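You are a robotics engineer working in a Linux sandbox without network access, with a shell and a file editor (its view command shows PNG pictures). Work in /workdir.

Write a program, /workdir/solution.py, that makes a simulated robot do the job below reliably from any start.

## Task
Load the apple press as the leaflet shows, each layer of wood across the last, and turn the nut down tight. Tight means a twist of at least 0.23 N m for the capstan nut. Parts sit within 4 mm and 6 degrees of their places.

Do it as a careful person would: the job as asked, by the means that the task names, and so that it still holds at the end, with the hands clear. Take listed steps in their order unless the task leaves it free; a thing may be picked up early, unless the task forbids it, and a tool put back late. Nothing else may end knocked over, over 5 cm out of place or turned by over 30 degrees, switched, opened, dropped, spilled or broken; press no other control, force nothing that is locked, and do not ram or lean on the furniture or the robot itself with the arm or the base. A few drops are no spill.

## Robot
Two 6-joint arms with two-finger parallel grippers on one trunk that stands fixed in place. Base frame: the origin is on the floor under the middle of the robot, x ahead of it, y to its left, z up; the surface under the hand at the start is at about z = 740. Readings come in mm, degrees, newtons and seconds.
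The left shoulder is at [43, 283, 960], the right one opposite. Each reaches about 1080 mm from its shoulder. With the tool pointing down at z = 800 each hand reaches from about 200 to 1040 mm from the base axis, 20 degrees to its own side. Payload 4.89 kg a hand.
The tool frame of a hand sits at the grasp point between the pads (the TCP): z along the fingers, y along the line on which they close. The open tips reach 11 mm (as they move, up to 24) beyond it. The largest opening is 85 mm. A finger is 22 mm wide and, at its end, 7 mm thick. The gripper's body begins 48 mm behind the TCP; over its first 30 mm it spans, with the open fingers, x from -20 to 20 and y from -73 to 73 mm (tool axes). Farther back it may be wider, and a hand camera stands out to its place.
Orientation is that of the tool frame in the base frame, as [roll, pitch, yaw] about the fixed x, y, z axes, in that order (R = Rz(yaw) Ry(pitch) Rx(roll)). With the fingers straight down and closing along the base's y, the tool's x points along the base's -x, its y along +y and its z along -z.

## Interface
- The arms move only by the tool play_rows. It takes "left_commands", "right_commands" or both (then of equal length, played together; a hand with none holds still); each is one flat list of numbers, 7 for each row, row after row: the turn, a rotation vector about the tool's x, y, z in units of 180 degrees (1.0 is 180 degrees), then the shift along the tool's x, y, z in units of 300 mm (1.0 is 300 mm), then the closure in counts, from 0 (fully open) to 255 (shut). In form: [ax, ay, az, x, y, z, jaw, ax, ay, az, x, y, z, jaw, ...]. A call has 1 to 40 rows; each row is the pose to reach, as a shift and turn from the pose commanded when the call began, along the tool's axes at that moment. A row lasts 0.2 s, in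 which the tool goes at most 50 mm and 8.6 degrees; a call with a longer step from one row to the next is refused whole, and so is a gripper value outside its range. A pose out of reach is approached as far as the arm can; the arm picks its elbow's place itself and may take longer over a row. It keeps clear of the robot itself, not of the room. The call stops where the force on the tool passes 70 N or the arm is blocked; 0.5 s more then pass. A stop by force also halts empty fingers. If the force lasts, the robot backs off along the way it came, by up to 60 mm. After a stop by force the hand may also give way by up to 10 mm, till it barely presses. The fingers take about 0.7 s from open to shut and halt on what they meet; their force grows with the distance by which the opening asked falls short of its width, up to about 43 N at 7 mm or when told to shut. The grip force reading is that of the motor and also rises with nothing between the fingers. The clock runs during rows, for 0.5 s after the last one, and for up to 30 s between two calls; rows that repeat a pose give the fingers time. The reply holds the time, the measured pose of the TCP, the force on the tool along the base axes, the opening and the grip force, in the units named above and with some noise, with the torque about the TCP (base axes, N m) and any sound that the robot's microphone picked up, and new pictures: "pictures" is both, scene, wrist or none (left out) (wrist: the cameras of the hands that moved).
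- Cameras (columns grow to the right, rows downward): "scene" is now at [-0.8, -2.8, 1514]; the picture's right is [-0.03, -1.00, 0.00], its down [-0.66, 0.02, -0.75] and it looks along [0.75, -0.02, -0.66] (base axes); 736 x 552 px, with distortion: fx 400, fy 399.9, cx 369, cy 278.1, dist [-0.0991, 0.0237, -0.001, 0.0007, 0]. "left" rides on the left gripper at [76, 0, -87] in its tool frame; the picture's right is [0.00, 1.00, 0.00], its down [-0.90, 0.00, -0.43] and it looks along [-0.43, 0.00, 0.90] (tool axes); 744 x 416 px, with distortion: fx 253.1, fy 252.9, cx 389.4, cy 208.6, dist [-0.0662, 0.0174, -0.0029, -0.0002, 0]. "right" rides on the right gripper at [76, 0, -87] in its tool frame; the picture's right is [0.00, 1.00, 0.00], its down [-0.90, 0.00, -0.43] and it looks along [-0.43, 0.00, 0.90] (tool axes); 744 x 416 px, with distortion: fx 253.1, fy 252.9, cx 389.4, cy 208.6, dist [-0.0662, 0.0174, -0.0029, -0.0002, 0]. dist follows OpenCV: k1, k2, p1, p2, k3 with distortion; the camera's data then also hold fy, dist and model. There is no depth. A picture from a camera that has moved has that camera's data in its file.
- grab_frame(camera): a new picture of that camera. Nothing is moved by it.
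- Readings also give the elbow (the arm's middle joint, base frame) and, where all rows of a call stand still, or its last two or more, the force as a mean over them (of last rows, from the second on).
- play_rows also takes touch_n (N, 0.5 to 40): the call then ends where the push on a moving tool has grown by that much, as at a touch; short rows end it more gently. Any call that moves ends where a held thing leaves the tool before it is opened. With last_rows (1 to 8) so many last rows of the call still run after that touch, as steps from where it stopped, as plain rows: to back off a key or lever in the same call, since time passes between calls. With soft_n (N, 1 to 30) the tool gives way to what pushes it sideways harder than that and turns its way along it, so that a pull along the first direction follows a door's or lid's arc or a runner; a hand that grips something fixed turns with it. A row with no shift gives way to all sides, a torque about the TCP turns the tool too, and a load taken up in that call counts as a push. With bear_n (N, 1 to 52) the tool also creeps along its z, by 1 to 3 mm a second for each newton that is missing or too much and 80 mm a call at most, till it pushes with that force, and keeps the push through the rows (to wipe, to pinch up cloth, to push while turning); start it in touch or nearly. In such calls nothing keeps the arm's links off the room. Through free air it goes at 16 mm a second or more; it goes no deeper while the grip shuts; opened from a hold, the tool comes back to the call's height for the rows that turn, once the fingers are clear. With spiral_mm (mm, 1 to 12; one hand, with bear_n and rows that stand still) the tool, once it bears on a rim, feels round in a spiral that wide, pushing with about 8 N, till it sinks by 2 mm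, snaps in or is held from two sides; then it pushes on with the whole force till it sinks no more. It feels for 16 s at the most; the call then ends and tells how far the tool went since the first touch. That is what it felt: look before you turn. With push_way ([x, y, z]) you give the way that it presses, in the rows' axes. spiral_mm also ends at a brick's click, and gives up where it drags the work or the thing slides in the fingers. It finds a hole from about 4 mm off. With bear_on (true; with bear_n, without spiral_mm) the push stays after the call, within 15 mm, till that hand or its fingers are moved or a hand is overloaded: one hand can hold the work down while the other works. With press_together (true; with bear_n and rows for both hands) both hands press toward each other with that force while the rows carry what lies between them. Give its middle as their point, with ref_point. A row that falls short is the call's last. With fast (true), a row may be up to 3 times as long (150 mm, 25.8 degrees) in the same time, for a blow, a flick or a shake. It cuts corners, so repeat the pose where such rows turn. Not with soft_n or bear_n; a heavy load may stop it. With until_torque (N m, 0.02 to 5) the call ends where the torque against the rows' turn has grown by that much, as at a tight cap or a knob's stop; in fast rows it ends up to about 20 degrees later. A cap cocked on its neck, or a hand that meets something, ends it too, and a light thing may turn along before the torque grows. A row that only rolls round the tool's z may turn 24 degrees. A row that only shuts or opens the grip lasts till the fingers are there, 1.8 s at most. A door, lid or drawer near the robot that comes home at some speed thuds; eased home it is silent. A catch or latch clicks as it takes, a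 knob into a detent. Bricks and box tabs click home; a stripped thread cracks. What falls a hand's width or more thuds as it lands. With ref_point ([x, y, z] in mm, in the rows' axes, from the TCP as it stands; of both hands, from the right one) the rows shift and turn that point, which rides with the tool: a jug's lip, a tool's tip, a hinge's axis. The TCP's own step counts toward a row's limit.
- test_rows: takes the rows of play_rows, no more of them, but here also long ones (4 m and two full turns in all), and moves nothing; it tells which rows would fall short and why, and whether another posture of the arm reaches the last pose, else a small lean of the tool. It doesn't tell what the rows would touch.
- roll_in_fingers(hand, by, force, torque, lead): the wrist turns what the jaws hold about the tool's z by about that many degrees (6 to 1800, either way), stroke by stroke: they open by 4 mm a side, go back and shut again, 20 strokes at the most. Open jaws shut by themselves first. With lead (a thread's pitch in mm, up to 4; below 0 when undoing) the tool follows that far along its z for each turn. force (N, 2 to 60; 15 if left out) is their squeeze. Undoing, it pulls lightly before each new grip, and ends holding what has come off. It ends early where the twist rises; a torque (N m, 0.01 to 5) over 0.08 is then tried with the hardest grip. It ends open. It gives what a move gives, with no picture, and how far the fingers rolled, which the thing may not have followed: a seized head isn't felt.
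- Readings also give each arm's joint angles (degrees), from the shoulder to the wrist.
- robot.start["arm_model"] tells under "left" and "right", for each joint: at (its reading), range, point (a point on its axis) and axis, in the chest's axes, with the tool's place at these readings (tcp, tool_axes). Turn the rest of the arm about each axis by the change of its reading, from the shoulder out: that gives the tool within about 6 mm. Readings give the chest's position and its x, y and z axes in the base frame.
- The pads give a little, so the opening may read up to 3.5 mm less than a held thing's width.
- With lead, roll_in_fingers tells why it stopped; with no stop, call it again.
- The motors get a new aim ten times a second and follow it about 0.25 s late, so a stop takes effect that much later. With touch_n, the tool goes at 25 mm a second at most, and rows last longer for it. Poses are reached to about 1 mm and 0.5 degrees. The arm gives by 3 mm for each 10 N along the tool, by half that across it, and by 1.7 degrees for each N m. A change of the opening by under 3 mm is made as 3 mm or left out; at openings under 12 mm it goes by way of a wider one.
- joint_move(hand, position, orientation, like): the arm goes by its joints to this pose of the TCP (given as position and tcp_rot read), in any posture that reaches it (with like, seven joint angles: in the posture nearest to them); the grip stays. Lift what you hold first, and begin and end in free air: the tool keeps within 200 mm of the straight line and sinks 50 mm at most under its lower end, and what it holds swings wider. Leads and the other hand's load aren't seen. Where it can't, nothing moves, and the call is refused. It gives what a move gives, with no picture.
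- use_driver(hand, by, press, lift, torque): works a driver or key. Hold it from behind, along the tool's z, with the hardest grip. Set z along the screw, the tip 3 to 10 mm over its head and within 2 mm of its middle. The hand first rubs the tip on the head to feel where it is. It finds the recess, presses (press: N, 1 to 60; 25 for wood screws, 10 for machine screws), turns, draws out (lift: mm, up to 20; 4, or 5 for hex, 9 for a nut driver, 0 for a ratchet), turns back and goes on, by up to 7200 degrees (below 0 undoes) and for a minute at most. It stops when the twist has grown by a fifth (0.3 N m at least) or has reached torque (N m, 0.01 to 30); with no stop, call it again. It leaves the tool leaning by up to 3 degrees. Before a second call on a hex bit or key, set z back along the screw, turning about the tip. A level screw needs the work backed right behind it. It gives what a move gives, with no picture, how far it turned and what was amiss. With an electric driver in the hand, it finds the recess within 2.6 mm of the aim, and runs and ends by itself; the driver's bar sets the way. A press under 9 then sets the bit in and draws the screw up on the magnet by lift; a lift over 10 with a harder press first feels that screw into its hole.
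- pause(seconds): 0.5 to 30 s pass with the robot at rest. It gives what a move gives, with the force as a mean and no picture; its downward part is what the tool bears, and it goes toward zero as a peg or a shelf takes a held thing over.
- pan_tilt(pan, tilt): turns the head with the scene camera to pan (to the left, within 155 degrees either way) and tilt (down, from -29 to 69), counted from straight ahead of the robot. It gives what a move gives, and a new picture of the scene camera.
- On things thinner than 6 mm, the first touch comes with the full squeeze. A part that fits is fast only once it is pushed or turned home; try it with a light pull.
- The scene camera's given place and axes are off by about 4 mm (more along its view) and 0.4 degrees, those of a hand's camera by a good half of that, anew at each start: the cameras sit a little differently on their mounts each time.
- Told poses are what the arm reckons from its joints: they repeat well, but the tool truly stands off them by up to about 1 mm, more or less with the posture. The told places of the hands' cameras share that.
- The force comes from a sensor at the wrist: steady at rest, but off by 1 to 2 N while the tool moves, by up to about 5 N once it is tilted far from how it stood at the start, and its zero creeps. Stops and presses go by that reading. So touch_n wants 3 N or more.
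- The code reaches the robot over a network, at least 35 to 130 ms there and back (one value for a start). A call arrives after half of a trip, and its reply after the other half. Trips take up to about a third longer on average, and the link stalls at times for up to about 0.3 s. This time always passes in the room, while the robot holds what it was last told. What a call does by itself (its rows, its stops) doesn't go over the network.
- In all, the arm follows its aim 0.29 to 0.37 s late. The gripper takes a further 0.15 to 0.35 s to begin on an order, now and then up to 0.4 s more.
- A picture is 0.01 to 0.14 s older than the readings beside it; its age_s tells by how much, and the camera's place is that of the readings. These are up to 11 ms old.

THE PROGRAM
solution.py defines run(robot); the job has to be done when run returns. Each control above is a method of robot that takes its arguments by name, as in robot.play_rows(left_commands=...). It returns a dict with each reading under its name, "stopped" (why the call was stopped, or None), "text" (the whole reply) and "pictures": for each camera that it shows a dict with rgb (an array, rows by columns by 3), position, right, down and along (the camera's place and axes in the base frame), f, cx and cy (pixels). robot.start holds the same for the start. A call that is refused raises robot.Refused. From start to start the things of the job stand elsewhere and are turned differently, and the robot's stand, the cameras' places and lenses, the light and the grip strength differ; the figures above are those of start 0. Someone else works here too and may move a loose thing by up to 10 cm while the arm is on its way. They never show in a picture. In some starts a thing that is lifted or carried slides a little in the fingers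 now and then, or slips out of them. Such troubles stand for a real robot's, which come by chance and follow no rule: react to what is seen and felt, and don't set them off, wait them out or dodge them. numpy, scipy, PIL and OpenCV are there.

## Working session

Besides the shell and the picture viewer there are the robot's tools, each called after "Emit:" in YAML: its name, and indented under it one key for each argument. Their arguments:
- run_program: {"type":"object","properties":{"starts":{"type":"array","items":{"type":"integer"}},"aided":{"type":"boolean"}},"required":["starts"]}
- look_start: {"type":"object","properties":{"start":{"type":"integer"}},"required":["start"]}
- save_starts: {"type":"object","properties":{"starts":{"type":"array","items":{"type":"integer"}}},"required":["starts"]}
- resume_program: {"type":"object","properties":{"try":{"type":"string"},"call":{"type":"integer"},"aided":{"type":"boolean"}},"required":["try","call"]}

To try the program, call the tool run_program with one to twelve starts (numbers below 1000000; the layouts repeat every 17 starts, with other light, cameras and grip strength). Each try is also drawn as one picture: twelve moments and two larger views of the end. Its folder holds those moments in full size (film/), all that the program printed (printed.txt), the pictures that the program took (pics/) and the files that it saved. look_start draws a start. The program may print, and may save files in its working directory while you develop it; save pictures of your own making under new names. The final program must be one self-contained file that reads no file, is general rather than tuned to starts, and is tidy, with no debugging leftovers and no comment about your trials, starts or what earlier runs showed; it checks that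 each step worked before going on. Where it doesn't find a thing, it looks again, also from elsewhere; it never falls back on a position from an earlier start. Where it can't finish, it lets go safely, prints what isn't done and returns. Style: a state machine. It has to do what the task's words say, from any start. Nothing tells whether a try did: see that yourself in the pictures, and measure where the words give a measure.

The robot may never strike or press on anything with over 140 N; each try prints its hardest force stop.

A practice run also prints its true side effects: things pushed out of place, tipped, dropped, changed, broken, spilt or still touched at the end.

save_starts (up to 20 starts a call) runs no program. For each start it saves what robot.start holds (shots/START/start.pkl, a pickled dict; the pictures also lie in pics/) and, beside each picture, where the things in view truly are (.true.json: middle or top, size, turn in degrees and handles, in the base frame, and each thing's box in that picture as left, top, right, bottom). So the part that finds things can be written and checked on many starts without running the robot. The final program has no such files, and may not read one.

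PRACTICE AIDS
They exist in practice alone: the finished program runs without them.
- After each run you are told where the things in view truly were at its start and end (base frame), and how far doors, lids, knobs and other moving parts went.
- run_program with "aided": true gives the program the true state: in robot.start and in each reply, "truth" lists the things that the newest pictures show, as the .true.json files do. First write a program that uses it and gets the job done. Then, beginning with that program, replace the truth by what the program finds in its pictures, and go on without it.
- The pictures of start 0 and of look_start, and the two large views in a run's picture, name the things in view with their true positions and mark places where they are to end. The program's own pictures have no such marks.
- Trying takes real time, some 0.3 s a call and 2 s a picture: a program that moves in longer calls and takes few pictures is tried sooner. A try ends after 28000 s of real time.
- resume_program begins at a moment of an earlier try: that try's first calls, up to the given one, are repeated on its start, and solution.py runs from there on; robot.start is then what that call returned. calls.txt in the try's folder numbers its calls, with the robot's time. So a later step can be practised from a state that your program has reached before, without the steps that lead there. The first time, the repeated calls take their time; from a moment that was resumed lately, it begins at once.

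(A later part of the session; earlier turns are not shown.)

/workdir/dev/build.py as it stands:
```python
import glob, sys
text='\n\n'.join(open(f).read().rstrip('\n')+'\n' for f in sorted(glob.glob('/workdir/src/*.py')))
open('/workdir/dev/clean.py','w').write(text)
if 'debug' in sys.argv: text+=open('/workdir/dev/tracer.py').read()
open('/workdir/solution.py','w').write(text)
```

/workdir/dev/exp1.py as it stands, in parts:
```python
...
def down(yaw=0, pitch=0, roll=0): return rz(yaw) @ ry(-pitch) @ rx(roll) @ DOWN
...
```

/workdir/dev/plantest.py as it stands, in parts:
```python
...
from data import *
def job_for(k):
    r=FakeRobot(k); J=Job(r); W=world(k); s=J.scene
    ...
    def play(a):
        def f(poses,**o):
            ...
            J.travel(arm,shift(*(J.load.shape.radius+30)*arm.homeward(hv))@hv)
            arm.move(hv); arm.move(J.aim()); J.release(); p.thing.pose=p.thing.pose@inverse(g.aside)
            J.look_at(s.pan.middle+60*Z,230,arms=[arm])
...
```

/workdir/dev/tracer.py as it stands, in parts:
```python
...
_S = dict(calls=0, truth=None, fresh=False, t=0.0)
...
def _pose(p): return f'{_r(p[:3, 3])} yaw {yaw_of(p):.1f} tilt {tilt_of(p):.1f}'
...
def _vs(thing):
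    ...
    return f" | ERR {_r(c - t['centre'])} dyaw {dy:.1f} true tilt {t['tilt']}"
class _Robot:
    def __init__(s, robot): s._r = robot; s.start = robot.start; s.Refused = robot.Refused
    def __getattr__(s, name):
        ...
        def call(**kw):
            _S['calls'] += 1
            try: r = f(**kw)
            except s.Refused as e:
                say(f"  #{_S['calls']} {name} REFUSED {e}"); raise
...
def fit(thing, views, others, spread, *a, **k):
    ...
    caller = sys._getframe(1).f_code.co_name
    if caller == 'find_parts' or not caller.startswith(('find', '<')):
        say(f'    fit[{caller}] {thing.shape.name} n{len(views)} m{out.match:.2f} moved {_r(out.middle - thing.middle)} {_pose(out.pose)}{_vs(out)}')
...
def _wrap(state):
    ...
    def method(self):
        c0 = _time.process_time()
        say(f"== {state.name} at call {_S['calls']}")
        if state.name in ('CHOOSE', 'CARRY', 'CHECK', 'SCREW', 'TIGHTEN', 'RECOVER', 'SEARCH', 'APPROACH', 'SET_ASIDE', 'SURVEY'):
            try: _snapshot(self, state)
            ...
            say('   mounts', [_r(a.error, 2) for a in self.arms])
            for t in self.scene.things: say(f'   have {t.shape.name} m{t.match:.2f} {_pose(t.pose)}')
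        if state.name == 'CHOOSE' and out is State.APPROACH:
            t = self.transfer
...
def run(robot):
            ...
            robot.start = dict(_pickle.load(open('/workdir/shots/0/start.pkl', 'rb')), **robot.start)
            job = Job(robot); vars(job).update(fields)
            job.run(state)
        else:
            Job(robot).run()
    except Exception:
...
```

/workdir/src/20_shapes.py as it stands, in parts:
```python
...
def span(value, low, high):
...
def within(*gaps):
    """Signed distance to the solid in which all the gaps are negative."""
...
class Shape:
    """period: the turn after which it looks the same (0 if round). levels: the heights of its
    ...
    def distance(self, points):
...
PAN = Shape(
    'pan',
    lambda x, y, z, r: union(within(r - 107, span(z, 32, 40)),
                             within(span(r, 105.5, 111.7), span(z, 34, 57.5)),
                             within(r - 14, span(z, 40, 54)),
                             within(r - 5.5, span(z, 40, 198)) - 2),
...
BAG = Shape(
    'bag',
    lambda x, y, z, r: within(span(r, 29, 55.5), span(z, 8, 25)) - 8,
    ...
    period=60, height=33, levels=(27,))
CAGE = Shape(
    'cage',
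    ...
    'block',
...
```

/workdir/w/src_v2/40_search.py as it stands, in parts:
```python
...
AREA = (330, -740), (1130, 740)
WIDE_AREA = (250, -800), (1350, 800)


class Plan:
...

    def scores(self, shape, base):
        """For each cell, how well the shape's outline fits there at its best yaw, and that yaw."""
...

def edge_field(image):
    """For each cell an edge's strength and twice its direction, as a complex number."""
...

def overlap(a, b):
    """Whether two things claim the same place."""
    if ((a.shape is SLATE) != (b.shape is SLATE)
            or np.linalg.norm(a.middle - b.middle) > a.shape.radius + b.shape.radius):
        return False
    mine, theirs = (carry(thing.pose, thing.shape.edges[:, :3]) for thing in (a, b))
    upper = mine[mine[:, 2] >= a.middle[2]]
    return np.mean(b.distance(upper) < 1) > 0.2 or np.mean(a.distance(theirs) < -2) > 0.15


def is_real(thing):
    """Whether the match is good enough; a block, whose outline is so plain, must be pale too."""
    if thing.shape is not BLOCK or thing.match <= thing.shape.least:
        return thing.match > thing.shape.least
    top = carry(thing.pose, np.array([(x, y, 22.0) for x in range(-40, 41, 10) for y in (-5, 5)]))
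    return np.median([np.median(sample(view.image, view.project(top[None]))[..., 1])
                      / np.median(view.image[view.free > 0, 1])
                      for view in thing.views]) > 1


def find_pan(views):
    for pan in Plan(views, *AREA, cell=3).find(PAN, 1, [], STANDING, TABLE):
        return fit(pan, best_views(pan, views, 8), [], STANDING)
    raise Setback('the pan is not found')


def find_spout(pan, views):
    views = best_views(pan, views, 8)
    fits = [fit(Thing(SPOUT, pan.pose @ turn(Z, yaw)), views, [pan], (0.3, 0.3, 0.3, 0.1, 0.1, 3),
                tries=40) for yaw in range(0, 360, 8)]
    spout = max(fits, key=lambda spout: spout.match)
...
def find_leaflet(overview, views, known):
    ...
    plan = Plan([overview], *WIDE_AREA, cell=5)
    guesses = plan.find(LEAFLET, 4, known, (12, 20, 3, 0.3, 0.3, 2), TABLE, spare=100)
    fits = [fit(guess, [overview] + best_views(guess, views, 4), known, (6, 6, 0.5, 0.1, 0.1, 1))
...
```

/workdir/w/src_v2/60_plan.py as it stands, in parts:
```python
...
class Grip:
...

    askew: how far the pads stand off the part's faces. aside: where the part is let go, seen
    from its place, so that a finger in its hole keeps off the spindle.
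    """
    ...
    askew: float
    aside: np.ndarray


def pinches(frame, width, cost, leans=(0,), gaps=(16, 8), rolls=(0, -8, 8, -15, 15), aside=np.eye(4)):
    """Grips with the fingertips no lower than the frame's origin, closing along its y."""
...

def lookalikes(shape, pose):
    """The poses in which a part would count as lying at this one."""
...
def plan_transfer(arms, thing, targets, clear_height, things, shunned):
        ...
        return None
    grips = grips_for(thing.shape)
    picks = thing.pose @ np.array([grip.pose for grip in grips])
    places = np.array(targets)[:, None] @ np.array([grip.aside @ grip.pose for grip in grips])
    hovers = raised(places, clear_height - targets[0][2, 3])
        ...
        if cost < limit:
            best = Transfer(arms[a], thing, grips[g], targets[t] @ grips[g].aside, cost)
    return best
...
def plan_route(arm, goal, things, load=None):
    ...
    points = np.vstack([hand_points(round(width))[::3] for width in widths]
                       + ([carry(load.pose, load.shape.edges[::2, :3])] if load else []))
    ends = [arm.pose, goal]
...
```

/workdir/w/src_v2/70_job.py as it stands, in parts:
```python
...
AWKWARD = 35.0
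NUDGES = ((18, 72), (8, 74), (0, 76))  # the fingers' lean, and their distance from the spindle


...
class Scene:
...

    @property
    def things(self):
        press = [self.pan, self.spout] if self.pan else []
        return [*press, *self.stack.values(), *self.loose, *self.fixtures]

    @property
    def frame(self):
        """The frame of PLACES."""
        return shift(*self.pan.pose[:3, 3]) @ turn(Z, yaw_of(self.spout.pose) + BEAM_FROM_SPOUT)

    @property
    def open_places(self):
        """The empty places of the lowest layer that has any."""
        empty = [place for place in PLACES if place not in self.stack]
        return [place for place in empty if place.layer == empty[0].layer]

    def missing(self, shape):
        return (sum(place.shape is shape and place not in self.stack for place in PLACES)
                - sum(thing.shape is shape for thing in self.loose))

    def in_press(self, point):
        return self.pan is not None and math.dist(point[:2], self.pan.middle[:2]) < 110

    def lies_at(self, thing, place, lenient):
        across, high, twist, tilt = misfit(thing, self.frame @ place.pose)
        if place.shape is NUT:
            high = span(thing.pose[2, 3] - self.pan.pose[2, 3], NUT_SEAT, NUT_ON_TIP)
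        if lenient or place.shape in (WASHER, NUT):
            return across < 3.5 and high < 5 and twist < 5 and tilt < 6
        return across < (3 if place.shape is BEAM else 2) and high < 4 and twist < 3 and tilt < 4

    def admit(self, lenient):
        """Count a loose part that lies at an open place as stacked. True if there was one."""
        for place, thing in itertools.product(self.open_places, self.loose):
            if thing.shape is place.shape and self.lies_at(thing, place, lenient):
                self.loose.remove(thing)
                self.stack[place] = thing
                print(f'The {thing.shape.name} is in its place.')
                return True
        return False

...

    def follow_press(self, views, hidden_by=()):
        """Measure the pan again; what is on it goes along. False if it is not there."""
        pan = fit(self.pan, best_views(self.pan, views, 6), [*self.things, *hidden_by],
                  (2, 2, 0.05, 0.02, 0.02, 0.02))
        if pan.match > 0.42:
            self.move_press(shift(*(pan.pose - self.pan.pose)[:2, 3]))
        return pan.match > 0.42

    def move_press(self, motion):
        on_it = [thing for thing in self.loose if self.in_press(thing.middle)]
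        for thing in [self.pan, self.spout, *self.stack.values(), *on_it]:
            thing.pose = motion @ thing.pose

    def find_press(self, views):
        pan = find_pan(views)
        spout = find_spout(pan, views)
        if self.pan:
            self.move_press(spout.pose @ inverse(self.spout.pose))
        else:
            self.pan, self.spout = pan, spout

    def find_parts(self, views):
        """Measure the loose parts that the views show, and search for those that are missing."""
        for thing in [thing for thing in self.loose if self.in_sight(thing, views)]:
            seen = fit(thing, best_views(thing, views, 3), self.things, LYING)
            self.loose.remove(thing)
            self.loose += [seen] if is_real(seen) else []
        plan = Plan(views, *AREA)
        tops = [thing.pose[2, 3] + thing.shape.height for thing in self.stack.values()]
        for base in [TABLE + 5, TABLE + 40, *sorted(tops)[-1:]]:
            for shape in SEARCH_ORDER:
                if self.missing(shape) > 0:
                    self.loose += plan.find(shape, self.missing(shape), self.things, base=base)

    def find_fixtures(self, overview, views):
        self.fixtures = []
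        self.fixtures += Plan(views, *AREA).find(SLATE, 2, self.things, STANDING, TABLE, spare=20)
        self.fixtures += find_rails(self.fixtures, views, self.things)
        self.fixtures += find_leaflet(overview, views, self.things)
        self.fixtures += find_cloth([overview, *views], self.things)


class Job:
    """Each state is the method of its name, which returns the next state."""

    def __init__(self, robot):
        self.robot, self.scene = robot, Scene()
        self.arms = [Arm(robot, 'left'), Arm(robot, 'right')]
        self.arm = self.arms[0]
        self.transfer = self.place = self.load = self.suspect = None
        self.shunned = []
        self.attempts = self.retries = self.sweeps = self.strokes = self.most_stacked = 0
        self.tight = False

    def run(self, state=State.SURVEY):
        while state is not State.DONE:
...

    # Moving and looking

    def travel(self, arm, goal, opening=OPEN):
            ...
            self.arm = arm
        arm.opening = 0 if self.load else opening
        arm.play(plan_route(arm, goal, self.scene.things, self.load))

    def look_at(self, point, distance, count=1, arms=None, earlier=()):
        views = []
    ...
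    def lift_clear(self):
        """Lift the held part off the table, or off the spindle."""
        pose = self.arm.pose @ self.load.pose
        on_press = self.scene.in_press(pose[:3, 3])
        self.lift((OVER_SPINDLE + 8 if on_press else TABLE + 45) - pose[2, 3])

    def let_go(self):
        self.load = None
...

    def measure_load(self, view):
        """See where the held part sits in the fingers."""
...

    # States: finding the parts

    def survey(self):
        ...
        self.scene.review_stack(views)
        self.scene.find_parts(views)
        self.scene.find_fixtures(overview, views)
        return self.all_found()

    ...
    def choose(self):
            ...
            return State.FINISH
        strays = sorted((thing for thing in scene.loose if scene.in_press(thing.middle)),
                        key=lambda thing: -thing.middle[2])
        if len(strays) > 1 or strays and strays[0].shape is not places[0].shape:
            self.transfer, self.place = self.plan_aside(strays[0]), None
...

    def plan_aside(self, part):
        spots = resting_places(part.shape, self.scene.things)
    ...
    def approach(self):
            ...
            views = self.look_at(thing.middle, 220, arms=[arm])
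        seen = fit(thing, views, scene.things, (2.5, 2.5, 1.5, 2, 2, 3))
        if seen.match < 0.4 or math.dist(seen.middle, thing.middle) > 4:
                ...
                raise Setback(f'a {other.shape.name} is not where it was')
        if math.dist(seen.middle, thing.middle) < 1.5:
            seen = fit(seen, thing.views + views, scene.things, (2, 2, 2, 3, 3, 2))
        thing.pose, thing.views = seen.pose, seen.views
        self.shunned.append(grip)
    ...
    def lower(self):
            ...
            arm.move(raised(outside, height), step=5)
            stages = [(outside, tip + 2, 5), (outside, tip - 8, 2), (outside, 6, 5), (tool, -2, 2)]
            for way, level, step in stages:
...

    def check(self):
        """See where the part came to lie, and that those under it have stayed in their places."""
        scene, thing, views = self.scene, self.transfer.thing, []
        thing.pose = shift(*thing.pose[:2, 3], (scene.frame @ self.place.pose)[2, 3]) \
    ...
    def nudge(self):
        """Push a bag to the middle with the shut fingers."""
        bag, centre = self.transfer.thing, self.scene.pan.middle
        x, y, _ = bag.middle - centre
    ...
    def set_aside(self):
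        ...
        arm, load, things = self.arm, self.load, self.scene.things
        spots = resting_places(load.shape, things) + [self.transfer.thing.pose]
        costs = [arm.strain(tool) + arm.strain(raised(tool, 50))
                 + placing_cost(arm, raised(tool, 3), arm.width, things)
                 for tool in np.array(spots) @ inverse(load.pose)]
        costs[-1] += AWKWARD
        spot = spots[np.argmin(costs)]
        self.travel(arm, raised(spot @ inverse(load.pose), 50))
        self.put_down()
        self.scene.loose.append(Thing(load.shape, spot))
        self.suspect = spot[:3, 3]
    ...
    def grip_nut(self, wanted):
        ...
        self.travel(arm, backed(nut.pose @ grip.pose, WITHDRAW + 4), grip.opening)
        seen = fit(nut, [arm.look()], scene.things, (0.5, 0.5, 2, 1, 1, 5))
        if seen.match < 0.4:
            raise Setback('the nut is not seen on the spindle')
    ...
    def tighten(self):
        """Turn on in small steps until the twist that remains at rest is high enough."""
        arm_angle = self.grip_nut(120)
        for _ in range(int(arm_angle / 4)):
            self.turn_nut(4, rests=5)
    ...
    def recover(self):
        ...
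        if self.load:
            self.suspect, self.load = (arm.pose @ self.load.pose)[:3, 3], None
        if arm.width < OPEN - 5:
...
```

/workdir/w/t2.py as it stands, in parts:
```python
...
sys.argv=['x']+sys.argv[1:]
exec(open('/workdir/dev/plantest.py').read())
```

```bash
cd /workdir && python3 - <<'E'
def sub(path, old, new, count=1):
    s=open(path).read(); assert s.count(old)>=1, (path, old[:60]); open(path,'w').write(s.replace(old,new,count))
def between(path, a, b, new):
    s=open(path).read(); i=s.index(a); j=s.index(b,i+1) if b else len(s); open(path,'w').write(s[:i]+new+s[j:])
p='src/40_search.py'
between(p,'    def scores(self','def edge_field','''    def scores(self, lying):
        """For each cell, how well the outline fits when moved there at its best yaw, and that yaw."""
        shape = lying.shape
        points, tangents = outline(lying, lying.middle + 3000 * Z)
        spots = (points[:, 0] + 1j * points[:, 1]) / self.cell
        ways = -np.exp(2j * np.arctan2(tangents[:, 1], tangents[:, 0]))
        levels = [points[:, 2].mean()] if lying.toppled else lying.pose[2, 3] + np.array(shape.levels)
        layers = [(self.spectrum(8 * round(z / 8)),
                   (abs(tangents[:, 2]) < 0.8) & (abs(points[:, 2] - z) < 22)) for z in levels]
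        rows, columns = self.cells.shape[:2]
        best, yaws = np.full((rows, columns), -1.0), np.zeros((rows, columns))
        period = 360 if lying.toppled else shape.period or 1
        for yaw in np.arange(0, period, min(6, 120 * self.cell / shape.radius)):
            rotor, product = np.exp(1j * math.radians(yaw)), 0
            for spectrum, keep in layers:
                at, stencil = np.round(spots[keep] * rotor), np.zeros(self.size, np.complex64)
                np.add.at(stencil, (at.real.astype(int), at.imag.astype(int)), ways[keep] * rotor ** 2)
                product = product + spectrum * fft.fft2(stencil).conj() / keep.sum()
            score = fft.ifft2(product)[:rows, :columns].real
            yaws[score > best] = yaw
            best = np.maximum(best, score)
        return best, yaws

    def fits(self, lying, spread, known):
        """The thing fitted at each free spot where its outline shows, the clearest first."""
        best, yaws = self.scores(lying)
        size = max(7, round(lying.shape.radius / self.cell / 5))
        peaks = map(tuple, np.argwhere(best == ndimage.maximum_filter(best, size)))
        for cell in sorted(peaks, key=lambda cell: -best[cell])[:300]:
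            guess = Thing(lying.shape, shift(*self.cells[cell]) @ turn(Z, yaws[cell]) @ lying.pose)
            if not any(overlap(guess, thing) for thing in known):
                frame = shift(*guess.middle) @ turn(Z, yaws[cell])
                views = best_views(guess, self.views, 3)
                yield judged(fit(guess, views, known, spread, frame, tries=400), known)

    def find(self, shape, count, known, rests=((shift(z=TABLE), STANDING),), spare=6):
        """Up to count things of the shape that the views bear out, apart from the known ones.

        rests are the ways in which it may lie, each with its spread; they are tried until it is
        found beyond doubt.
        """
        fits, found = [], []
        for pose, spread in rests:
            fits += itertools.islice(self.fits(Thing(shape, pose), spread, known), count + spare)
            found = []
            for thing in sorted(fits, key=lambda thing: -thing.match):
                if (len(found) < count and is_real(thing)
                        and not any(overlap(thing, other) for other in found + known)):
                    found.append(thing)
            if len(found) == count and found[-1].match > shape.least + BEYOND_DOUBT:
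                break
        return found


''')
sub(p,"WIDE_AREA = (250, -800), (1350, 800)\n","WIDE_AREA = (250, -800), (1350, 800)\nBEYOND_DOUBT = 0.12\n")
between(p,'def overlap(a, b)','def is_real','''def overlap(a, b):
    """Whether two things claim the same place."""
    if ((a.shape is SLATE) != (b.shape is SLATE) or b.shape is CLOTH
            or np.linalg.norm(a.middle - b.middle) > a.shape.radius + b.shape.radius):
        return False
    upper = a.points[a.points[:, 2] >= a.middle[2]]
    return np.mean(b.distance(upper) < 1) > 0.2 or np.mean(a.distance(b.points) < -2) > 0.15


def judged(thing, known):
    """The thing, matched only by edges that no known thing accounts for; not at all if it floats."""
    lowest = thing.points[:, 2].min() - TABLE
    if lowest < -8 or lowest > 32 and clearance(thing.points, known, 15).min() > 14:
        return Thing(thing.shape, thing.pose)
    if thing.match < thing.shape.least:
        return thing
    own = []
    for trace in traces_of(thing, thing.views, known, 3):
        keep = np.ones(len(trace.points), bool)
        for other in known:
            if other.shape is not CLOTH and apart(thing.pose, other.pose) < 330:
                theirs = Trace(other, trace.view, (), 0)
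                gaps = trace.pixels[:, None] - theirs.pixels
                keep &= ~((abs((gaps * theirs.normals).sum(-1)) < 1.3) & ((gaps ** 2).sum(-1) < 36)
                          & (abs(trace.normals @ theirs.normals.T) > 0.97)).any(1)
        own += list(support(trace.edges(), np.zeros((len(keep), 1)), 1.0)[keep, 0])
    return Thing(thing.shape, thing.pose, sum(own) / (len(own) + 1), thing.views)


''')
sub(p,".find(PAN, 1, [], STANDING, TABLE):",".find(PAN, 1, []):")
sub(p,"guesses = plan.find(LEAFLET, 4, known, (12, 20, 3, 0.3, 0.3, 2), TABLE, spare=100)","guesses = plan.find(LEAFLET, 4, known, [(shift(z=TABLE), (12, 20, 3, 0.3, 0.3, 2))], spare=100)")

p='src/60_plan.py'
sub(p,'''    askew: how far the pads stand off the part's faces. aside: where the part is let go, seen
    from its place, so that a finger in its hole keeps off the spindle.''','''    askew: how far the pads stand off the part's faces. release: the pose, seen from its place,
    in which the part is let go.''')
sub(p,"    aside: np.ndarray","    release: np.ndarray")
between(p,'def pinches(','def lookalikes','''def pinches(frame, width, cost, leans=(0,), gaps=(16, 8), rolls=(0, -8, 8, -15, 15), release=shift()):
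    """Grips with the fingertips no lower than the frame's origin, closing along its y."""
    for lean, gap, roll, flip in itertools.product(leans, gaps, rolls, (0, 180)):
        lift = 11 * math.sin(math.radians(abs(lean))) + width / 4 * math.sin(math.radians(abs(roll)))
        tips = frame @ shift(z=lift) @ turn(Y, lean) @ turn(X, roll) @ turn(Z, flip)
        yield Grip(tips @ DOWN @ shift(z=-fingertip(width)), width, width + gap,
                   cost + (lean / 20) ** 2 + 2 * (gap < gaps[0]) + 1.2 * abs(roll), abs(roll), release)


def tipped(angle, y, z=0.0):
    """Tipped about a line along x."""
    return shift(0, y, z) @ turn(X, angle) @ shift(0, -y, -z)


@lru_cache(None)
def grips_for(shape, toppled=False):
    """A bag is let go tipped, so that the finger in its hole keeps off the spindle. A toppled part
    is let go tipped so far that it falls upright."""
    leans = (0, -12, 12, -22, 22, -32, 32)
    spun = [turn(Z, spin) for spin in range(0, 360, 15)]
    kinds = {
        BEAM: (pinches(inverse(BEAM.on_side) @ shift(x, 0, 21), 20, (x / 15) ** 2, leans,
                       release=tipped(45, -17)) for x in range(-30, 31, 10)),
        NUT: [pinches(inverse(NUT.on_side) @ shift(z=19), 30, 0, leans[:5], release=tipped(35, -15))]
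    } if toppled else {
        BAG: (pinches(spin @ shift(0, 41, 14) @ turn(X, -18), 48, 0, gaps=(12,), rolls=(0,),
                      release=spin @ shift(0, 2.5, 1.5) @ tipped(-11, 55.5, 8) @ inverse(spin))
              for spin in spun),
        CAGE: (pinches(turn(Z, slat * CAGE.period) @ shift(72, 0, 69) @ turn(Z, 90), 11, 0,
                       gaps=(17,), rolls=(0, -8, 8)) for slat in range(22)),
        BOARD: (pinches(shift(x, 32, 12), 16, (x / 25) ** 2, leans) for x in range(-32, 33, 8)),
        BLOCK: (pinches(shift(x, 0, z), 22, (x / 25) ** 2 + z / 5, leans)
                for x in range(-36, 37, 9) for z in (4, 9)),
        BEAM: (pinches(shift(x, 0, z), 34, (x / 15) ** 2 + z / 5, leans)
               for x in range(-30, 31, 10) for z in (3.5, 8)),
        WASHER: (pinches(spin @ shift(-lean / 3, 0, 2.5), 42, abs(lean) / 5, (lean,), (14, 7), (0,))
                 for spin in spun[:12] for lean in (0, -7, 7, -13, 13)),
        NUT: (pinches(turn(Z, spin) @ shift(z=5), 31, (spin / 20) ** 2, leans[:5], rolls=(0, -8, 8))
              for spin in (0, -14, 14, -28, 28))}
    return [grip for kind in kinds[shape] for grip in kind]


''')
sub(p,"grips = grips_for(thing.shape)\n","grips = grips_for(thing.shape, thing.toppled)\n")
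sub(p,"grip.aside @ grip.pose","grip.release @ grip.pose")
sub(p,"targets[t] @ grips[g].aside","targets[t] @ grips[g].release")
sub(p,"([carry(load.pose, load.shape.edges[::2, :3])] if load else [])","([load.points[::2]] if load else [])")

p='src/70_job.py'
sub(p,"NUDGES = ((18, 72), (8, 74), (0, 76))  # the fingers' lean, and their distance from the spindle\n",
"""NUDGES = ((18, 70.3), (8, 72.3), (0, 74.3))  # the fingers' lean, and their distance from the spindle
ARRIVED = {BAG: (4, 8, 1, 14), WASHER: (3, 14, 1, 15)}  # the misfit at which it may be let go
""")
between(p,'    def follow_press(','    def move_press','''    def follow_press(self, views, hidden_by=()):
        """Measure the pan again, and make the views agree on it. False if it is not there."""
        fits = {view: fit(self.pan, [view], [*self.things, *hidden_by], (2, 2, 0.05, 0.02, 0.02, 0.02))
                for view in best_views(self.pan, views, 3)}
        moves = {view: (pan.middle - self.pan.middle) * (1, 1, 0)
                 for view, pan in fits.items() if pan.match > 0.42}
        if 2 * len(moves) < max(len(fits), 1):
            return False
        mean = sum(moves.values()) / len(moves)
        self.move_press(shift(*mean))
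        for view, move in moves.items():
            view.drift += mean - move
        return True

''')
between(p,'    def find_press(','    def find_fixtures','''    def find_press(self, views):
        pan = find_pan(views)
        spout = find_spout(pan, views)
        if self.pan is None:
            self.pan, self.spout = pan, spout
        elif abs(yaw_of(spout.pose @ inverse(self.spout.pose))) > 3:
            self.move_press(spout.pose @ inverse(self.spout.pose))
        else:
            self.move_press(shift(*(spout.pose - self.spout.pose)[:2, 3]))

    def find_parts(self, views, spot=None):
        """Measure the loose parts that the views show, and search for those that are missing.

        If the views are of one spot, a part elsewhere is given up only when it has plainly gone.
        """
        for thing in list(self.loose):
            near = spot is None or math.dist(thing.middle[:2], spot[:2]) < 60
            if near or self.in_sight(thing, views):
                self.loose.remove(thing)
                seen = judged(fit(thing, best_views(thing, views, 3), self.things, LYING), self.things)
                self.loose += [seen] if is_real(seen) else [] if near or seen.match < 0.33 else [thing]
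        plan = Plan(views, *AREA)
        tops = sorted(thing.points[:, 2].max() for thing in self.stack.values())[-1:]
        for shape in SEARCH_ORDER:
            rests = [(shift(z=TABLE + 5), LYING)]
            rests += [(shift(z=z), TUMBLED) for z in (TABLE + 18, TABLE + 42, *tops)]
            if shape.on_side is not None:
                rests.insert(1, (raised(shape.on_side, TABLE + 5), TUMBLED))
            if self.missing(shape) > 0:
                self.loose += plan.find(shape, self.missing(shape), self.things, rests)

    def measure(self, thing, views, spread):
        """The thing as the views show it; lying level on the table or a slate if that fits as well."""
        seen = fit(thing, views, self.things, spread)
        base = min((TABLE, TABLE + SLATE.height), key=lambda z: abs(z - seen.pose[2, 3]))
        if tilt_of(seen.pose) > 3.5 or abs(base - seen.pose[2, 3]) > 2.5:
            return seen
        level = Thing(thing.shape, shift(*seen.pose[:2, 3], base) @ turn(Z, yaw_of(seen.pose)))
        level = fit(level, views, [other for other in self.things if other is not thing], LEVEL)
        return level if level.match > seen.match - 0.04 else seen

''')
sub(p,".find(SLATE, 2, self.things, STANDING, TABLE, spare=20)",".find(SLATE, 2, self.things, spare=20)")
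between(p,"        arm.opening = 0 if self.load else opening\n","    def look_at",'''        things, opening = self.scene.things, 0 if self.load else opening
        cramped = opening > arm.opening and gaps_along(
            arm, [arm.pose], hand_points(round(opening)), things).min() < 8
        if not cramped:
            arm.opening = opening
        arm.play(plan_route(arm, goal, things, self.load))
        if cramped:
            arm.grip(opening)

''')
between(p,"        pose = self.arm.pose @ self.load.pose\n","    def let_go",'''        level = OVER_SPINDLE + 8 if self.scene.in_press(self.held.middle) else TABLE + 45
        self.lift(level - self.held.points[:, 2].min())

''')
between(p,"    def measure_load(","    # States: finding the parts",'''    @property
    def held(self):
        return Thing(self.load.shape, self.arm.pose @ self.load.pose)

    def measure_load(self, view):
        """See where the held part sits: as it was, slid down between the pads, or shifted at will."""
        tool, askew, best = self.arm.pose, self.transfer.grip.askew, None
        pads, level = shift(*tool[:3, 3] + 12 * tool[:3, 2]), unit(np.cross(tool[:3, 1], Z))
        pads[:3, :3] = np.c_[level, tool[:3, 1], np.cross(level, tool[:3, 1])]
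        for spread, gain in (((0.7, 0.7, 0.7, 1.5 + askew, 3, 2), 0),
                             ((0.5, 0.7, 6, 2 + askew, 10, 2), 0.04),
                             ((8, 2, 8, 4 + askew, 12, 5), 0.1)):
            seen = fit(self.held, [view], self.scene.things, spread, pads, tries=3000)
            best = seen if best is None or seen.match > best.match + gain else best
        if best.match < 0.33:
            raise Setback(f'the {best.shape.name} is not seen in the fingers')
        self.load = Thing(best.shape, inverse(tool) @ best.pose)
        return best

    def aim(self):
        """The tool pose that puts the held part on its target, as level as there is room for."""
        load, grip = self.load, self.transfer.grip
        target = shift(*self.scene.pan.pose[:3, 3]) @ self.transfer.target
        planned = target @ grip.pose @ load.pose
        if load.shape is BAG:
            wanted, coming = (Thing(BAG, pose).points[:, 2].min() for pose in (target, planned))
            return raised(target @ grip.pose, max(wanted - coming, 0))
        if load.shape is WASHER:
            target = target @ turn(Z, yaw_of(inverse(target) @ planned))
        slant = turn_vector(inverse(target) @ planned)
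        for share in (0, 0.5):
            tool = target @ turn(slant * (1, 1, 0), share) @ inverse(load.pose)
            if np.isfinite(placing_cost(self.arm, raised(tool, 3), grip.width, self.scene.things)):
                return tool
        raise Setback(f'the {load.shape.name} has slid too far in the fingers')

    def hover(self):
        """The pose over the spindle from which the held part is let down."""
        tool = self.aim()
        lowest = carry(tool, self.load.points)[:, 2].min()
        poses = [raised(tool, OVER_SPINDLE + gap - lowest) for gap in (28, 20, 14, 9, 5)]
        return next((pose for pose in poses if self.arm.strain(pose) < 5), poses[-1])

''')
sub(p,'''        scene.find_parts(views)
        if not scene.review_stack(views):
            scene.find_parts(views)''','''        scene.find_parts(views, spot)
        if not scene.review_stack(views):
            scene.find_parts(views, scene.pan.middle)''')
between(p,"        if len(strays) > 1 or strays and","    def plan_aside",'''        parts = strays or [part for part in scene.loose if part.shape is places[0].shape]
        if len(strays) > 1 or parts[0].shape is not places[0].shape or parts[0].toppled:
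            self.transfer, self.place = self.plan_aside(parts[0]), None
        elif strays and parts[0].shape is BAG and self.attempts < 6 and all(
                misfit(parts[0], scene.frame @ places[0].pose) < (14, 4, 1, 5)):
            self.place = places[0]
            return State.NUDGE
        else:
            self.plan_placing(parts, places)
        if not self.transfer:
            raise Setback(f'no way is found to take the {parts[0].shape.name}')
        return State.APPROACH

''')
sub(p,'''        strays = sorted((thing for thing in scene.loose if scene.in_press(thing.middle)),
                        key=lambda thing: -thing.middle[2])
''','''        strays = scene.strays
''')
sub(p,'''    def missing(self, shape):''','''    @property
    def strays(self):
        """The loose parts on the press, the uppermost first."""
        return sorted((thing for thing in self.loose if self.in_press(thing.middle)),
                      key=lambda thing: -thing.middle[2])

    def missing(self, shape):''')
sub(p,'''        on_it = [thing for thing in self.loose if self.in_press(thing.middle)]
        for thing in [self.pan, self.spout, *self.stack.values(), *on_it]:''','''        for thing in [self.pan, self.spout, *self.stack.values(), *self.strays]:''')
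sub(p,"seen = fit(thing, views, scene.things, (2.5, 2.5, 1.5, 2, 2, 3))","seen = scene.measure(thing, views, (2.5, 2.5, 1.5, 2, 2, 3))")
sub(p,'''        if math.dist(seen.middle, thing.middle) < 1.5:
            seen = fit(seen, thing.views + views, scene.things, (2, 2, 2, 3, 3, 2))
''','''        if math.dist(seen.middle, thing.middle) < 1.5:
            seen = scene.measure(thing, thing.views + views, (2, 2, 2, 3, 3, 2))
''')
between(p,"            stages = [(outside","    def check(self)",'''            stages = [(outside, tip + 2, 5), (outside, tip - 8, 2), (outside, 6, 5), (tool, -3, 2)]
            for way, level, step in stages:
                if -4 < level < height - 1 and arm.feel(raised(way, level), step):
                    break
            if all(misfit(self.measure_load(arm.look()), part) < ARRIVED.get(shape, (1.6, 3, 2.5, 5))):
                return State.RELEASE
            self.lift(5)
        raise Setback(f'the {shape.name} does not go down')

    def release(self):
        self.scene.loose.append(self.held)
        self.suspect = self.held.middle
        self.let_go()
        return State.CHECK

''')
sub(p,"scene, thing, views = self.scene, self.transfer.thing, []","scene, thing, views = self.scene, self.scene.strays[0], []")
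sub(p,"bag, centre = self.transfer.thing, self.scene.pan.middle","bag, centre = self.scene.strays[0], self.scene.pan.middle")
sub(p,'''        spots = resting_places(load.shape, things) + [self.transfer.thing.pose]
        costs = [arm.strain(tool) + arm.strain(raised(tool, 50))
                 + placing_cost(arm, raised(tool, 3), arm.width, things)
                 for tool in np.array(spots) @ inverse(load.pose)]
        costs[-1] += AWKWARD
        spot = spots[np.argmin(costs)]
        self.travel(arm, raised(spot @ inverse(load.pose), 50))
''','''        spots = resting_places(load.shape, things)
        tools = [spot @ self.transfer.grip.release @ inverse(load.pose) for spot in spots]
        spots.append(self.transfer.thing.pose)
        tools.append(spots[-1] @ inverse(load.pose))
        costs = [arm.strain(tool) + arm.strain(raised(tool, 50)) + AWKWARD * (tool is tools[-1])
                 + placing_cost(arm, raised(tool, 3), arm.width, things) for tool in tools]
        spot = spots[np.argmin(costs)]
        self.travel(arm, raised(tools[np.argmin(costs)], 50))
''')
sub(p,'''        seen = fit(nut, [arm.look()], scene.things, (0.5, 0.5, 2, 1, 1, 5))
''','''        views, others = [arm.look()], [thing for thing in scene.things if thing is not nut]
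        scene.follow_press(views)
        seen = max((fit(Thing(NUT, nut.pose @ turn(Z, lag)), views, others, (0.5, 0.5, 2, 1, 1, 5))
                    for lag in (0, 14, 28, 42)), key=lambda seen: seen.match)
''')
sub(p,'''        arm_angle = self.grip_nut(120)
        for _ in range(int(arm_angle / 4)):''','''        free_angle = self.grip_nut(120)
        for _ in range(int(free_angle / 4)):''')
sub(p,"self.suspect, self.load = (arm.pose @ self.load.pose)[:3, 3], None","self.suspect, self.load = self.held.middle, None")
sub(p,'''        self.shunned = []
''','''        self.state, self.shunned = State.SURVEY, []
''')
between(p,"    def run(self, state","    # Moving and looking",'''    def run(self):
        while self.state is not State.DONE:
            try:
                self.state = getattr(self, self.state.name.lower())()
            except Setback as setback:
                print(f'{self.state.name.lower()}: {setback}')
                self.attempts += 1
                self.state = State.RECOVER if self.attempts < MOST_ATTEMPTS + 4 else State.FINISH

''')

p='dev/tracer.py'
sub(p,"            job = Job(robot); vars(job).update(fields)\n            job.run(state)\n        else:\n            Job(robot).run()",
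"            job = _S['job'] = Job(robot); vars(job).update(fields); job.state = state\n            job.run()\n        else:\n            _S['job'] = Job(robot); _S['job'].run()")
sub(p,"            try: r = f(**kw)\n","            try: r = _dropping(f, kw) if name == 'play_rows' else f(**kw)\n")
sub(p,"class _Robot:\n",'''_MODE = open('/workdir/dev/mode.txt').read().split()
_dropped = set()
def _dropping(f, kw):
    """Practice of the recovery: lets each part fall once on its way to the press."""
    job = _S.get('job'); key = next(k for k in kw if 'commands' in k); rows = np.reshape(kw[key], (-1, 7))
    if 'drop' not in _MODE or not job or job.state is not State.CARRY or not job.load or len(job.scene.stack) in _dropped or len(rows) < 6 or 'touch_n' in kw:
        return f(**kw)
    _dropped.add(len(job.scene.stack))
    rnd = np.random.default_rng(int(abs(job.arm.pose[:3, 3].sum()) * 1000))
    k = int(rnd.integers(0, min(7, len(rows) - 3)) if rnd.random() < 0.7 else rnd.integers(0, len(rows) - 3))
    rows = rows[:k + 5].copy(); rows[k:, 6] = 255 * (1 - min(job.arm.width + (12 if job.load.shape in (BAG, CAGE) else 7), OPEN) / OPEN)
    f(**{**kw, key: rows.ravel().tolist()}); _S['calls'] += 1
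    r = dict(f(**{key: [0, 0, 0, 0, 0, 0, 255] * 2, 'pictures': 'none'}))
    r['stopped'] = f'TEST DROP of {job.load.shape.name} at row {k}'
    return r
class _Robot:
''')
sub(p,"        c0 = _time.process_time()\n","        c0 = _time.process_time()\n        if state is State.SCREW and 'noscrew' in _MODE: return State.FINISH\n")
sub(p,"    if caller == 'find_parts' or not caller.startswith(('find', '<')):","    if caller == 'find_parts' or not caller.startswith(('find', '<', 'fits')) or sys._getframe(2).f_code.co_name in ('follow_press', 'grip_nut'):")
sub(p,"{_pose(t.pose)}')\n        if state.name == 'CHOOSE'","{_pose(t.pose)}{_vs(t)}')\n        if state.name == 'CHOOSE'")
sub('dev/plantest.py',"J.release(); p.thing.pose=p.thing.pose@inverse(g.aside)","gp=min(clearance(carry(np.array([raised(arm.pose,h) for h in range(0,130,8)]+[backed(arm.pose,b) for b in (10,20,32)]),hand_points(round(g.width+5))[None][0]),[Thing(SPINDLE,s.pan.pose)],30).min(),30); out[-1]+='g%.0f'%gp; J.release(); s.strays[0].pose=s.strays[0].pose@inverse(g.release)")
sub('dev/plantest.py',"def job_for","SPINDLE=Shape('s',lambda x,y,z,r:within(r-7.5,span(z,40,200)),PAN.edges,0,200)\ndef job_for")
E
echo none > dev/mode.txt; python3 dev/build.py debug; export OMP_NUM_THREADS=1 OPENBLAS_NUM_THREADS=1
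(python3 dev/survtest.py 0 1 2 3 4 5 6 7 8 > w/s1.txt 2>&1 & python3 dev/survtest.py 9 10 11 12 13 14 15 16 > w/s2.txt 2>&1; wait); cat w/s1.txt w/s2.txt | grep -v "^[0-9]* *$" | grep -v png | cut -c1-200
```

```text
Traceback (most recent call last):
  File "/workdir/dev/survtest.py", line 10, in <module>
    pan=find_pan(views)
  File "/workdir/dev/clean.py", line 703, in find_pan
    raise Setback('the pan is not found')
clean.Setback: the pan is not found
Traceback (most recent call last):
  File "/workdir/dev/survtest.py", line 10, in <module>
    pan=find_pan(views)
  File "/workdir/dev/clean.py", line 703, in find_pan
    raise Setback('the pan is not found')
clean.Setback: the pan is not found
```

```bash
cd /workdir && sed -i 's/lowest > 32 and/lowest > 44 and/' src/40_search.py && python3 dev/build.py debug; export OMP_NUM_THREADS=1 OPENBLAS_NUM_THREADS=1
(python3 dev/survtest.py 0 1 2 3 4 5 6 7 8 > w/s1.txt 2>&1 & python3 dev/survtest.py 9 10 11 12 13 14 15 16 > w/s2.txt 2>&1; wait); cat w/s1.txt w/s2.txt | grep -v "^[0-9]* *$" | grep -v png | sed "s/\['slat', 'slat', 'rail', 'leaf', 'clot'\]/ok/" | cut -c1-200
```

```text
0 pan [-1.   0.   0.1] sp 0.4 m0.67; nut err 2.9 m0.64; ok; minm 0.64 cpu 13
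1 pan [ 1.2  0.4 -0.1] sp -0.9 m0.80; ok; minm 0.62 cpu 14
2 pan [-0.2 -0.4 -0.1] sp 0.3 m0.71; ok; minm 0.60 cpu 14
3 pan [-0.1  0.2  0. ] sp 0.6 m0.76; ok; minm 0.60 cpu 15
4 pan [ 0.   0.7 -0.1] sp -0.6 m0.67; leaflet err 2.7 m0.63; ok; minm 0.60 cpu 15
5 pan [1.1 0.8 0. ] sp -1.2 m0.75; ok; minm 0.63 cpu 18
6 pan [-0.6 -0.7  0.1] sp -0.4 m0.71; ok; minm 0.65 cpu 15
7 pan [-0.6 -0.5 -0. ] sp 0.4 m0.70; leaflet err 4.3 m0.56; ok; minm 0.64 cpu 14
8 pan [0.7 0.5 0. ] sp -0.1 m0.69; ok; minm 0.60 cpu 16
9 pan [0.8 0.5 0. ] sp 0.3 m0.69; ok; minm 0.59 cpu 18
10 pan [0.1 0.2 0. ] sp 0.3 m0.72; nut err 2.9 m0.66; ok; minm 0.59 cpu 18
11 pan [ 0.9  0.5 -0. ] sp -0.1 m0.70; ok; minm 0.58 cpu 14
12 pan [ 0.2 -0.2  0. ] sp 0.3 m0.71; ok; minm 0.60 cpu 14
13 pan [-1. -1. -0.] sp 0.6 m0.66; ok; minm 0.55 cpu 20
14 pan [ 0.8 -0.3 -0. ] sp -0.4 m0.78; ok; minm 0.64 cpu 15
15 pan [-1.9  1.6 -0. ] sp -0.4 m0.66; half-moon board err 2.7 m0.73; block err 2.6 m0.70; half-moon board err 2.7 m0.68; block err 2.8 m0.73; washer err 2.5 m0.78; nut err 3.2 m0.61; ok; minm 0.58 cp
16 pan [-0.4  0.6  0. ] sp -0.4 m0.72; ok; minm 0.62 cpu 14
```

```bash
cd /workdir && export OMP_NUM_THREADS=1 OPENBLAS_NUM_THREADS=1
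(python3 dev/plantest.py 0 1 2 3 4 5 6 7 8 > w/s1.txt 2>&1 & python3 dev/plantest.py 9 10 11 12 13 14 15 16 > w/s2.txt 2>&1; wait); cat w/s1.txt w/s2.txt | cut -c1-260
```

```text
0 bag:l7(18,12)g7 bag:r6(18,12)g7 cage:l5(0,17)g3 half:l8(22,16)g5 half:l8(12,16)g3 bloc:r6(12,16)g10 bloc:r6(12,16)g10 beam:r4(0,16)g12 wash:r7(0,14)g16 nut:r6(22,16)g11 strokes 8 rows 1716 24
1 bag:l6(18,12)g7 bag:r5(18,12)g7 cage:l6(0,17)g3 half:l8(22,16)g5 half:l11(32,16)g6 bloc:r6(12,16)g10 bloc:r6(12,16)g10 beam:r5(12,16)g12 wash:r10(7,14)g16 nut:r3(12,16)g10 strokes 8 rows 1686 16
2 bag:r5(18,12)g7 bag:r6(18,12)g7 cage:r10(0,17)g3 half:r8(12,16)g3 half:l10(22,16)g5 bloc:r6(12,16)g11 bloc:r6(12,16)g10 beam:r5(0,16)g12 wash:r7(0,14)g16 nut:r4(12,16)g11 strokes 9 rows 1764 26
3 bag:r7(18,12)g7 bag:l8(18,12)g7 cage:l7(0,17)g3 half:l8(12,16)g3 half:l10(22,16)g5 bloc:r6(12,16)g10 bloc:r7(0,16)g9 beam:r4(0,16)g12 wash:r6(0,14)g16 nut:r3(0,16)g10 strokes 12 rows 1755 20
4 bag:r6(18,12)g6 bag:l5(18,12)g7 cage:l5(0,17)g3 half:l8(12,16)g3 half:l8(12,16)g3 bloc:r6(12,16)g10 bloc:r8(12,16)g19 beam:r4(0,16)g12 wash:r5(0,14)g16 nut:r3(0,16)g10 strokes 9 rows 1781 26
5 bag:r5(18,12)g7 bag:l6(18,12)g7 cage:l5(0,17)g3 half:l8(12,16)g3 half:l8(22,16)g5 bloc:r7(0,16)g9 bloc:r6(12,16)g10 beam:r4(0,16)g12 wash:r8(7,14)g16 nut:r4(12,16)g11 strokes 12 rows 1805 24
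6 bag:l6(18,12)g7 bag:r5(18,12)g7 cage:l8(0,17)g3 half:l8(22,16)g5 half:l19(32,16)g13 bloc:r6(12,16)g10 bloc:r7(12,16)g10 beam:r6(22,16)g12 wash:r11(13,14)g16 nut:r7(22,16)g11 strokes 24 rows 2119 14
7 bag:l7(18,12)g7 bag:r6(18,12)g7 cage:l5(0,17)g3 half:l8(12,16)g3 half:l9(12,16)g3 bloc:r6(12,16)g10 bloc:r6(12,16)g10 beam:r4(0,16)g12 wash:r8(13,14)g16 nut:r3(0,16)g10 strokes 8 rows 1676 24
8 bag:r6(18,12)g7 bag:l7(18,12)g7 cage:l6(0,17)g3 half:l9(12,16)g3 half:l10(22,16)g5 bloc:r7(0,16)g9 bloc:r6(12,16)g10 beam:r5(0,16)g12 wash:r9(13,14)g16 nut:r4(0,16)g10 strokes 8 rows 1774 22
9 bag:r6(18,12)g7 bag:l8(18,12)g7 cage:l6(0,17)g3 half:l8(12,16)g3 half:r11(22,16)g5 bloc:r6(12,16)g10 bloc:r6(12,16)g10 beam:r4(0,16)g12 wash:r8(0,14)g16 nut:r4(0,16)g10 strokes 12 rows 1733 24
10 bag:l7(18,12)g7 bag:r6(18,12)g7 cage:r5(0,17)g3 half:r7(12,16)g3 half:r8(12,16)g3 bloc:l6(12,16)g10 bloc:l7(0,16)g9 beam:l5(0,16)g12 wash:l7(0,14)g16 nut:l3(0,16)g10 strokes 9 rows 1769 23
11 bag:r5(18,12)g6 bag:l5(18,12)g7 cage:l5(0,17)g3 half:l8(12,16)g3 half:l8(12,16)g3 bloc:r6(12,16)g11 bloc:r6(12,16)g10 beam:r5(0,16)g12 wash:r8(0,14)g16 nut:r3(0,16)g10 strokes 12 rows 1717 29
12 bag:r6(18,12)g7 bag:l6(18,12)g7 cage:l7(0,17)g3 half:l8(12,16)g3 half:l10(22,16)g5 bloc:r6(12,16)g10 bloc:r6(12,16)g10 beam:r5(12,16)g12 wash:r7(0,14)g16 nut:r4(12,16)g11 strokes 8 rows 1754 22
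13 bag:r5(18,12)g7 bag:l5(18,12)g7 cage:l7(0,17)g3 half:l11(32,16)g6 half:l18(32,16)g13 bloc:r6(12,16)g10 bloc:r7(12,16)g10 beam:r6(22,16)g12 wash:r7(7,14)g16 nut:r3(12,16)g11 strokes 8 rows 1689 14
14 bag:r8(18,12)g7 bag:l7(18,12)g7 cage:l5(0,17)g3 half:l7(12,16)g3 half:l8(12,16)g3 bloc:r6(12,16)g11 bloc:r7(12,16)g10 beam:r5(12,16)g12 wash:r8(13,14)g16 nut:r4(12,16)g10 strokes 8 rows 1773 22
15 bag:r5(18,12)g7 bag:l6(18,12)g7 cage:l8(0,17)g3 half:l7(22,16)g5 half:l10(32,16)g6 bloc:r6(12,16)g11 bloc:r7(12,16)g11 beam:r6(22,16)g12 wash:r9(7,14)g16 nut:r5(12,16)g10 strokes 12 rows 1849 14
16 bag:r7(18,12)g7 bag:l6(18,12)g7 cage:l7(0,17)g3 half:l8(22,16)g5 half:l12(32,16)g6 bloc:r6(12,16)g10 bloc:r7(12,16)g10 beam:r25(23,16,a8)g14 wash:r6(7,14)g16 nut:r4(12,16)g11 strokes 8 rows 1811 19
```

```bash
cd /workdir && export OMP_NUM_THREADS=1 OPENBLAS_NUM_THREADS=1; cat > w/t6.py <<'E'
import sys; sys.path.insert(0,'/workdir/dev')
from plantest import *
J=job_for(0); s=J.scene
F=s.frame
for pl in PLACES[:3]: s.stack[pl]=Thing(pl.shape,F@pl.pose)
for g in grips_for(BOARD):
    if g.askew or g.opening<30 or g.pose[1,1]<0 or g.pose[0,3]<8: continue
    tool=F@PLACES[3].pose@g.pose
    P=hand_points(21); W=carry(np.array([raised(tool,h) for h in range(0,130,8)]+[backed(tool,b) for b in (10,20,32)]),P)
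    d=Thing(SPINDLE,s.pan.pose).distance(W); c=s.stack[PLACES[2]].distance(W)
    if min(d.min(),c.min())>0: print(g.pose[:3,3].round(), g.pose[:3,2].round(2),'spindle %.1f'%d.min(),P[np.argmin(d.min(0))].round(),'cage %.1f'%c.min(),P[np.argmin(c.min(0))].round())
E
python3 w/t6.py; cat > w/t7.py <<'E'
import sys,time; sys.path.insert(0,'/workdir/dev')
from snap import *
d='/workdir/runs/016_start33/'
print([os.path.basename(f) for f in sorted(glob.glob(d+'state_02[2-9]*'))])
print([os.path.basename(f)[:-4] for f in sorted(glob.glob(d+'pics/2[2-9]*.png'))])
E
python3 w/t7.py; python3 dev/lg.py 016_start33 225 262 | cut -c1-140 | head -24
```

```text
[13. 32. 39.] [-0.53  0.   -0.85] spindle 1.4 [ 14. -33. -14.] cage 10.2 [-11.  23.  14.]
[17. 32. 39.] [-0.37  0.   -0.93] spindle 2.0 [ 11. -23.  18.] cage 8.2 [-11.  23.  14.]
[21. 32. 39.] [-0.53  0.   -0.85] spindle 2.2 [ 11. -23.  18.] cage 7.7 [-11.  23.  14.]
[21. 32. 38.] [-0.21  0.   -0.98] spindle 3.3 [ 14. -33. -14.] cage 5.3 [-11.  23.  18.]
[25. 32. 39.] [-0.37  0.   -0.93] spindle 5.0 [ 11. -23.  18.] cage 5.0 [-11.  23.  14.]
[29. 32. 39.] [-0.53  0.   -0.85] spindle 6.3 [ 11. -23.  18.] cage 4.4 [-11.  23.  14.]
[24. 32. 36.] [ 0.  0. -1.] spindle 2.6 [ 20. -24. -22.] cage 1.9 [-11.  23.  18.]
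[29. 32. 38.] [-0.21  0.   -0.98] spindle 9.6 [ 20. -24. -22.] cage 1.3 [-11.  23.  18.]
[33. 32. 39.] [-0.37  0.   -0.93] spindle 11.2 [ 11. -23.  18.] cage 1.1 [-11.  23.  18.]
[37. 32. 39.] [-0.53  0.   -0.85] spindle 12.8 [ 11. -23.  18.] cage 1.0 [-11.  23.  18.]
['state_0221_CHECK.pkl', 'state_0223_APPROACH.pkl', 'state_0223_CHOOSE.pkl', 'state_0230_CARRY.pkl', 'state_0231_RECOVER.pkl', 'state_0233_SEARCH.pkl', 'state_0241_APPROACH.pkl', 'state_0241_CHOOSE.pkl', 'state_0244_RECOVER.pkl', 'state_0244_SEARCH.pkl', 'state_0253_APPROACH.pkl', 'state_0253_CHOOSE.pkl', 'state_0259_RECOVER.pkl', 'state_0262_SEARCH.pkl', 'state_0268_RECOVER.pkl', 'state_0268_SURVEY.pkl', 'state_0297_RECOVER.pkl', 'state_0297_SURVEY.pkl']
['220_right', '226_right', '231_right', '234_right', '241_right', '244_right', '251_right', '255_right', '260_right', '263_right', '273_right', '275_right', '278_right', '280_right', '283_left', '285_left', '287_left', '289_left', '293_right', '295_right']
fit[approach] beam n1 m0.82 moved [-0.3,-1.0,-0.4] [943.6,-282.9,744.0] yaw 84.8 tilt 17.5 | ERR [-0.4,-2.1,-1.5] dyaw -0.2 tilt 18
fit[approach] beam n4 m0.78 moved [0.1,0.3,0.4] [943.7,-282.6,744.4] yaw 84.8 tilt 17.8 | ERR [-0.3,-1.8,-1.1] dyaw -0.2 tilt 18
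== GRASP 225
== CARRY 230
#231 t462 17  r [936.5,-285.6,960.9] [-175.4,-29.8,74.8] w0.0 F[-0.3,0.7,-1.1] T[0.01,-0.01,-0.02] !! heard: thud /  the held thing left the
** SETBACK  the held thing left the tool
== RECOVER 231
== SEARCH 233
fit[fp] pan n4 m0.65 moved [-0.6,1.5,-0.0] [807.7,-79.4,740.0] yaw -0.1 tilt 0.0 | ERR [-1.3,-0.4,-0.0] dyaw 0.0 tilt 0
fit[find_parts] nut n1 m0.65 moved [-0.5,-1.6,2.1] [677.4,-303.2,752.1] yaw 92.0 tilt 6.2 | ERR [-1.3,-2.2,2.0] dyaw 2.0 tilt 0
fit[find_parts] washer n1 m0.83 moved [-0.4,-1.4,-2.2] [716.2,-408.6,751.7] yaw 0.6 tilt 11.8 | ERR [-2.0,-1.9,-2.9] dyaw 0.0 tilt 12
fit[review_stack] cage n3 m0.67 moved [-0.0,-0.3,-0.6] [807.5,-79.3,779.2] yaw -30.5 tilt 0.3 | ERR [-0.4,-0.4,-0.3] dyaw 0.0 tilt 0
fit[review_stack] half n3 m0.58 moved [0.2,0.1,-0.3] [806.3,-78.1,845.7] yaw 83.8 tilt 0.5 | ERR [-1.0,0.1,-0.4] dyaw -0.2 tilt 0
fit[review_stack] block n3 m0.65 moved [0.1,-1.4,-0.6] [803.6,-110.1,871.3] yaw 174.4 tilt 0.4 | ERR [-0.4,-2.2,-0.7] dyaw -0.6 tilt 0
fit[review_stack] block n3 m0.59 moved [0.3,0.3,-0.8] [809.1,-49.9,871.0] yaw -6.0 tilt 0.7 | ERR [-1.0,-0.0,-1.0] dyaw -0.0 tilt 0
mounts [[0.57,-1.05,-0.1,-0.02,0.06,-0.17,0.17,-0.43,-0.13],[1.77,-0.02,-1.96,-0.04,0.2,-0.06,-0.77,0.35,-0.89]]
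== CHOOSE 241
plan beam left cost 10.5 place 7 grip at [-8.8,-0.0,33.8] lean 22 askew 0 open 50
== APPROACH 241
fit[approach] beam n1 m0.14 moved [-1.5,-0.7,0.1] [858.6,226.3,746.2] yaw 81.0 tilt 1.8 | ERR [-114.7,508.4,-0.8] dyaw -10.0 tilt 90
** SETBACK the beam is not where it was
== RECOVER 244
== SEARCH 244
fit[fp] pan n4 m0.64 moved [-0.2,-0.1,-0.0] [807.5,-79.5,740.0] yaw -0.1 tilt 0.0 | ERR [-1.5,-0.5,-0.0] dyaw 0.0 tilt 0
```

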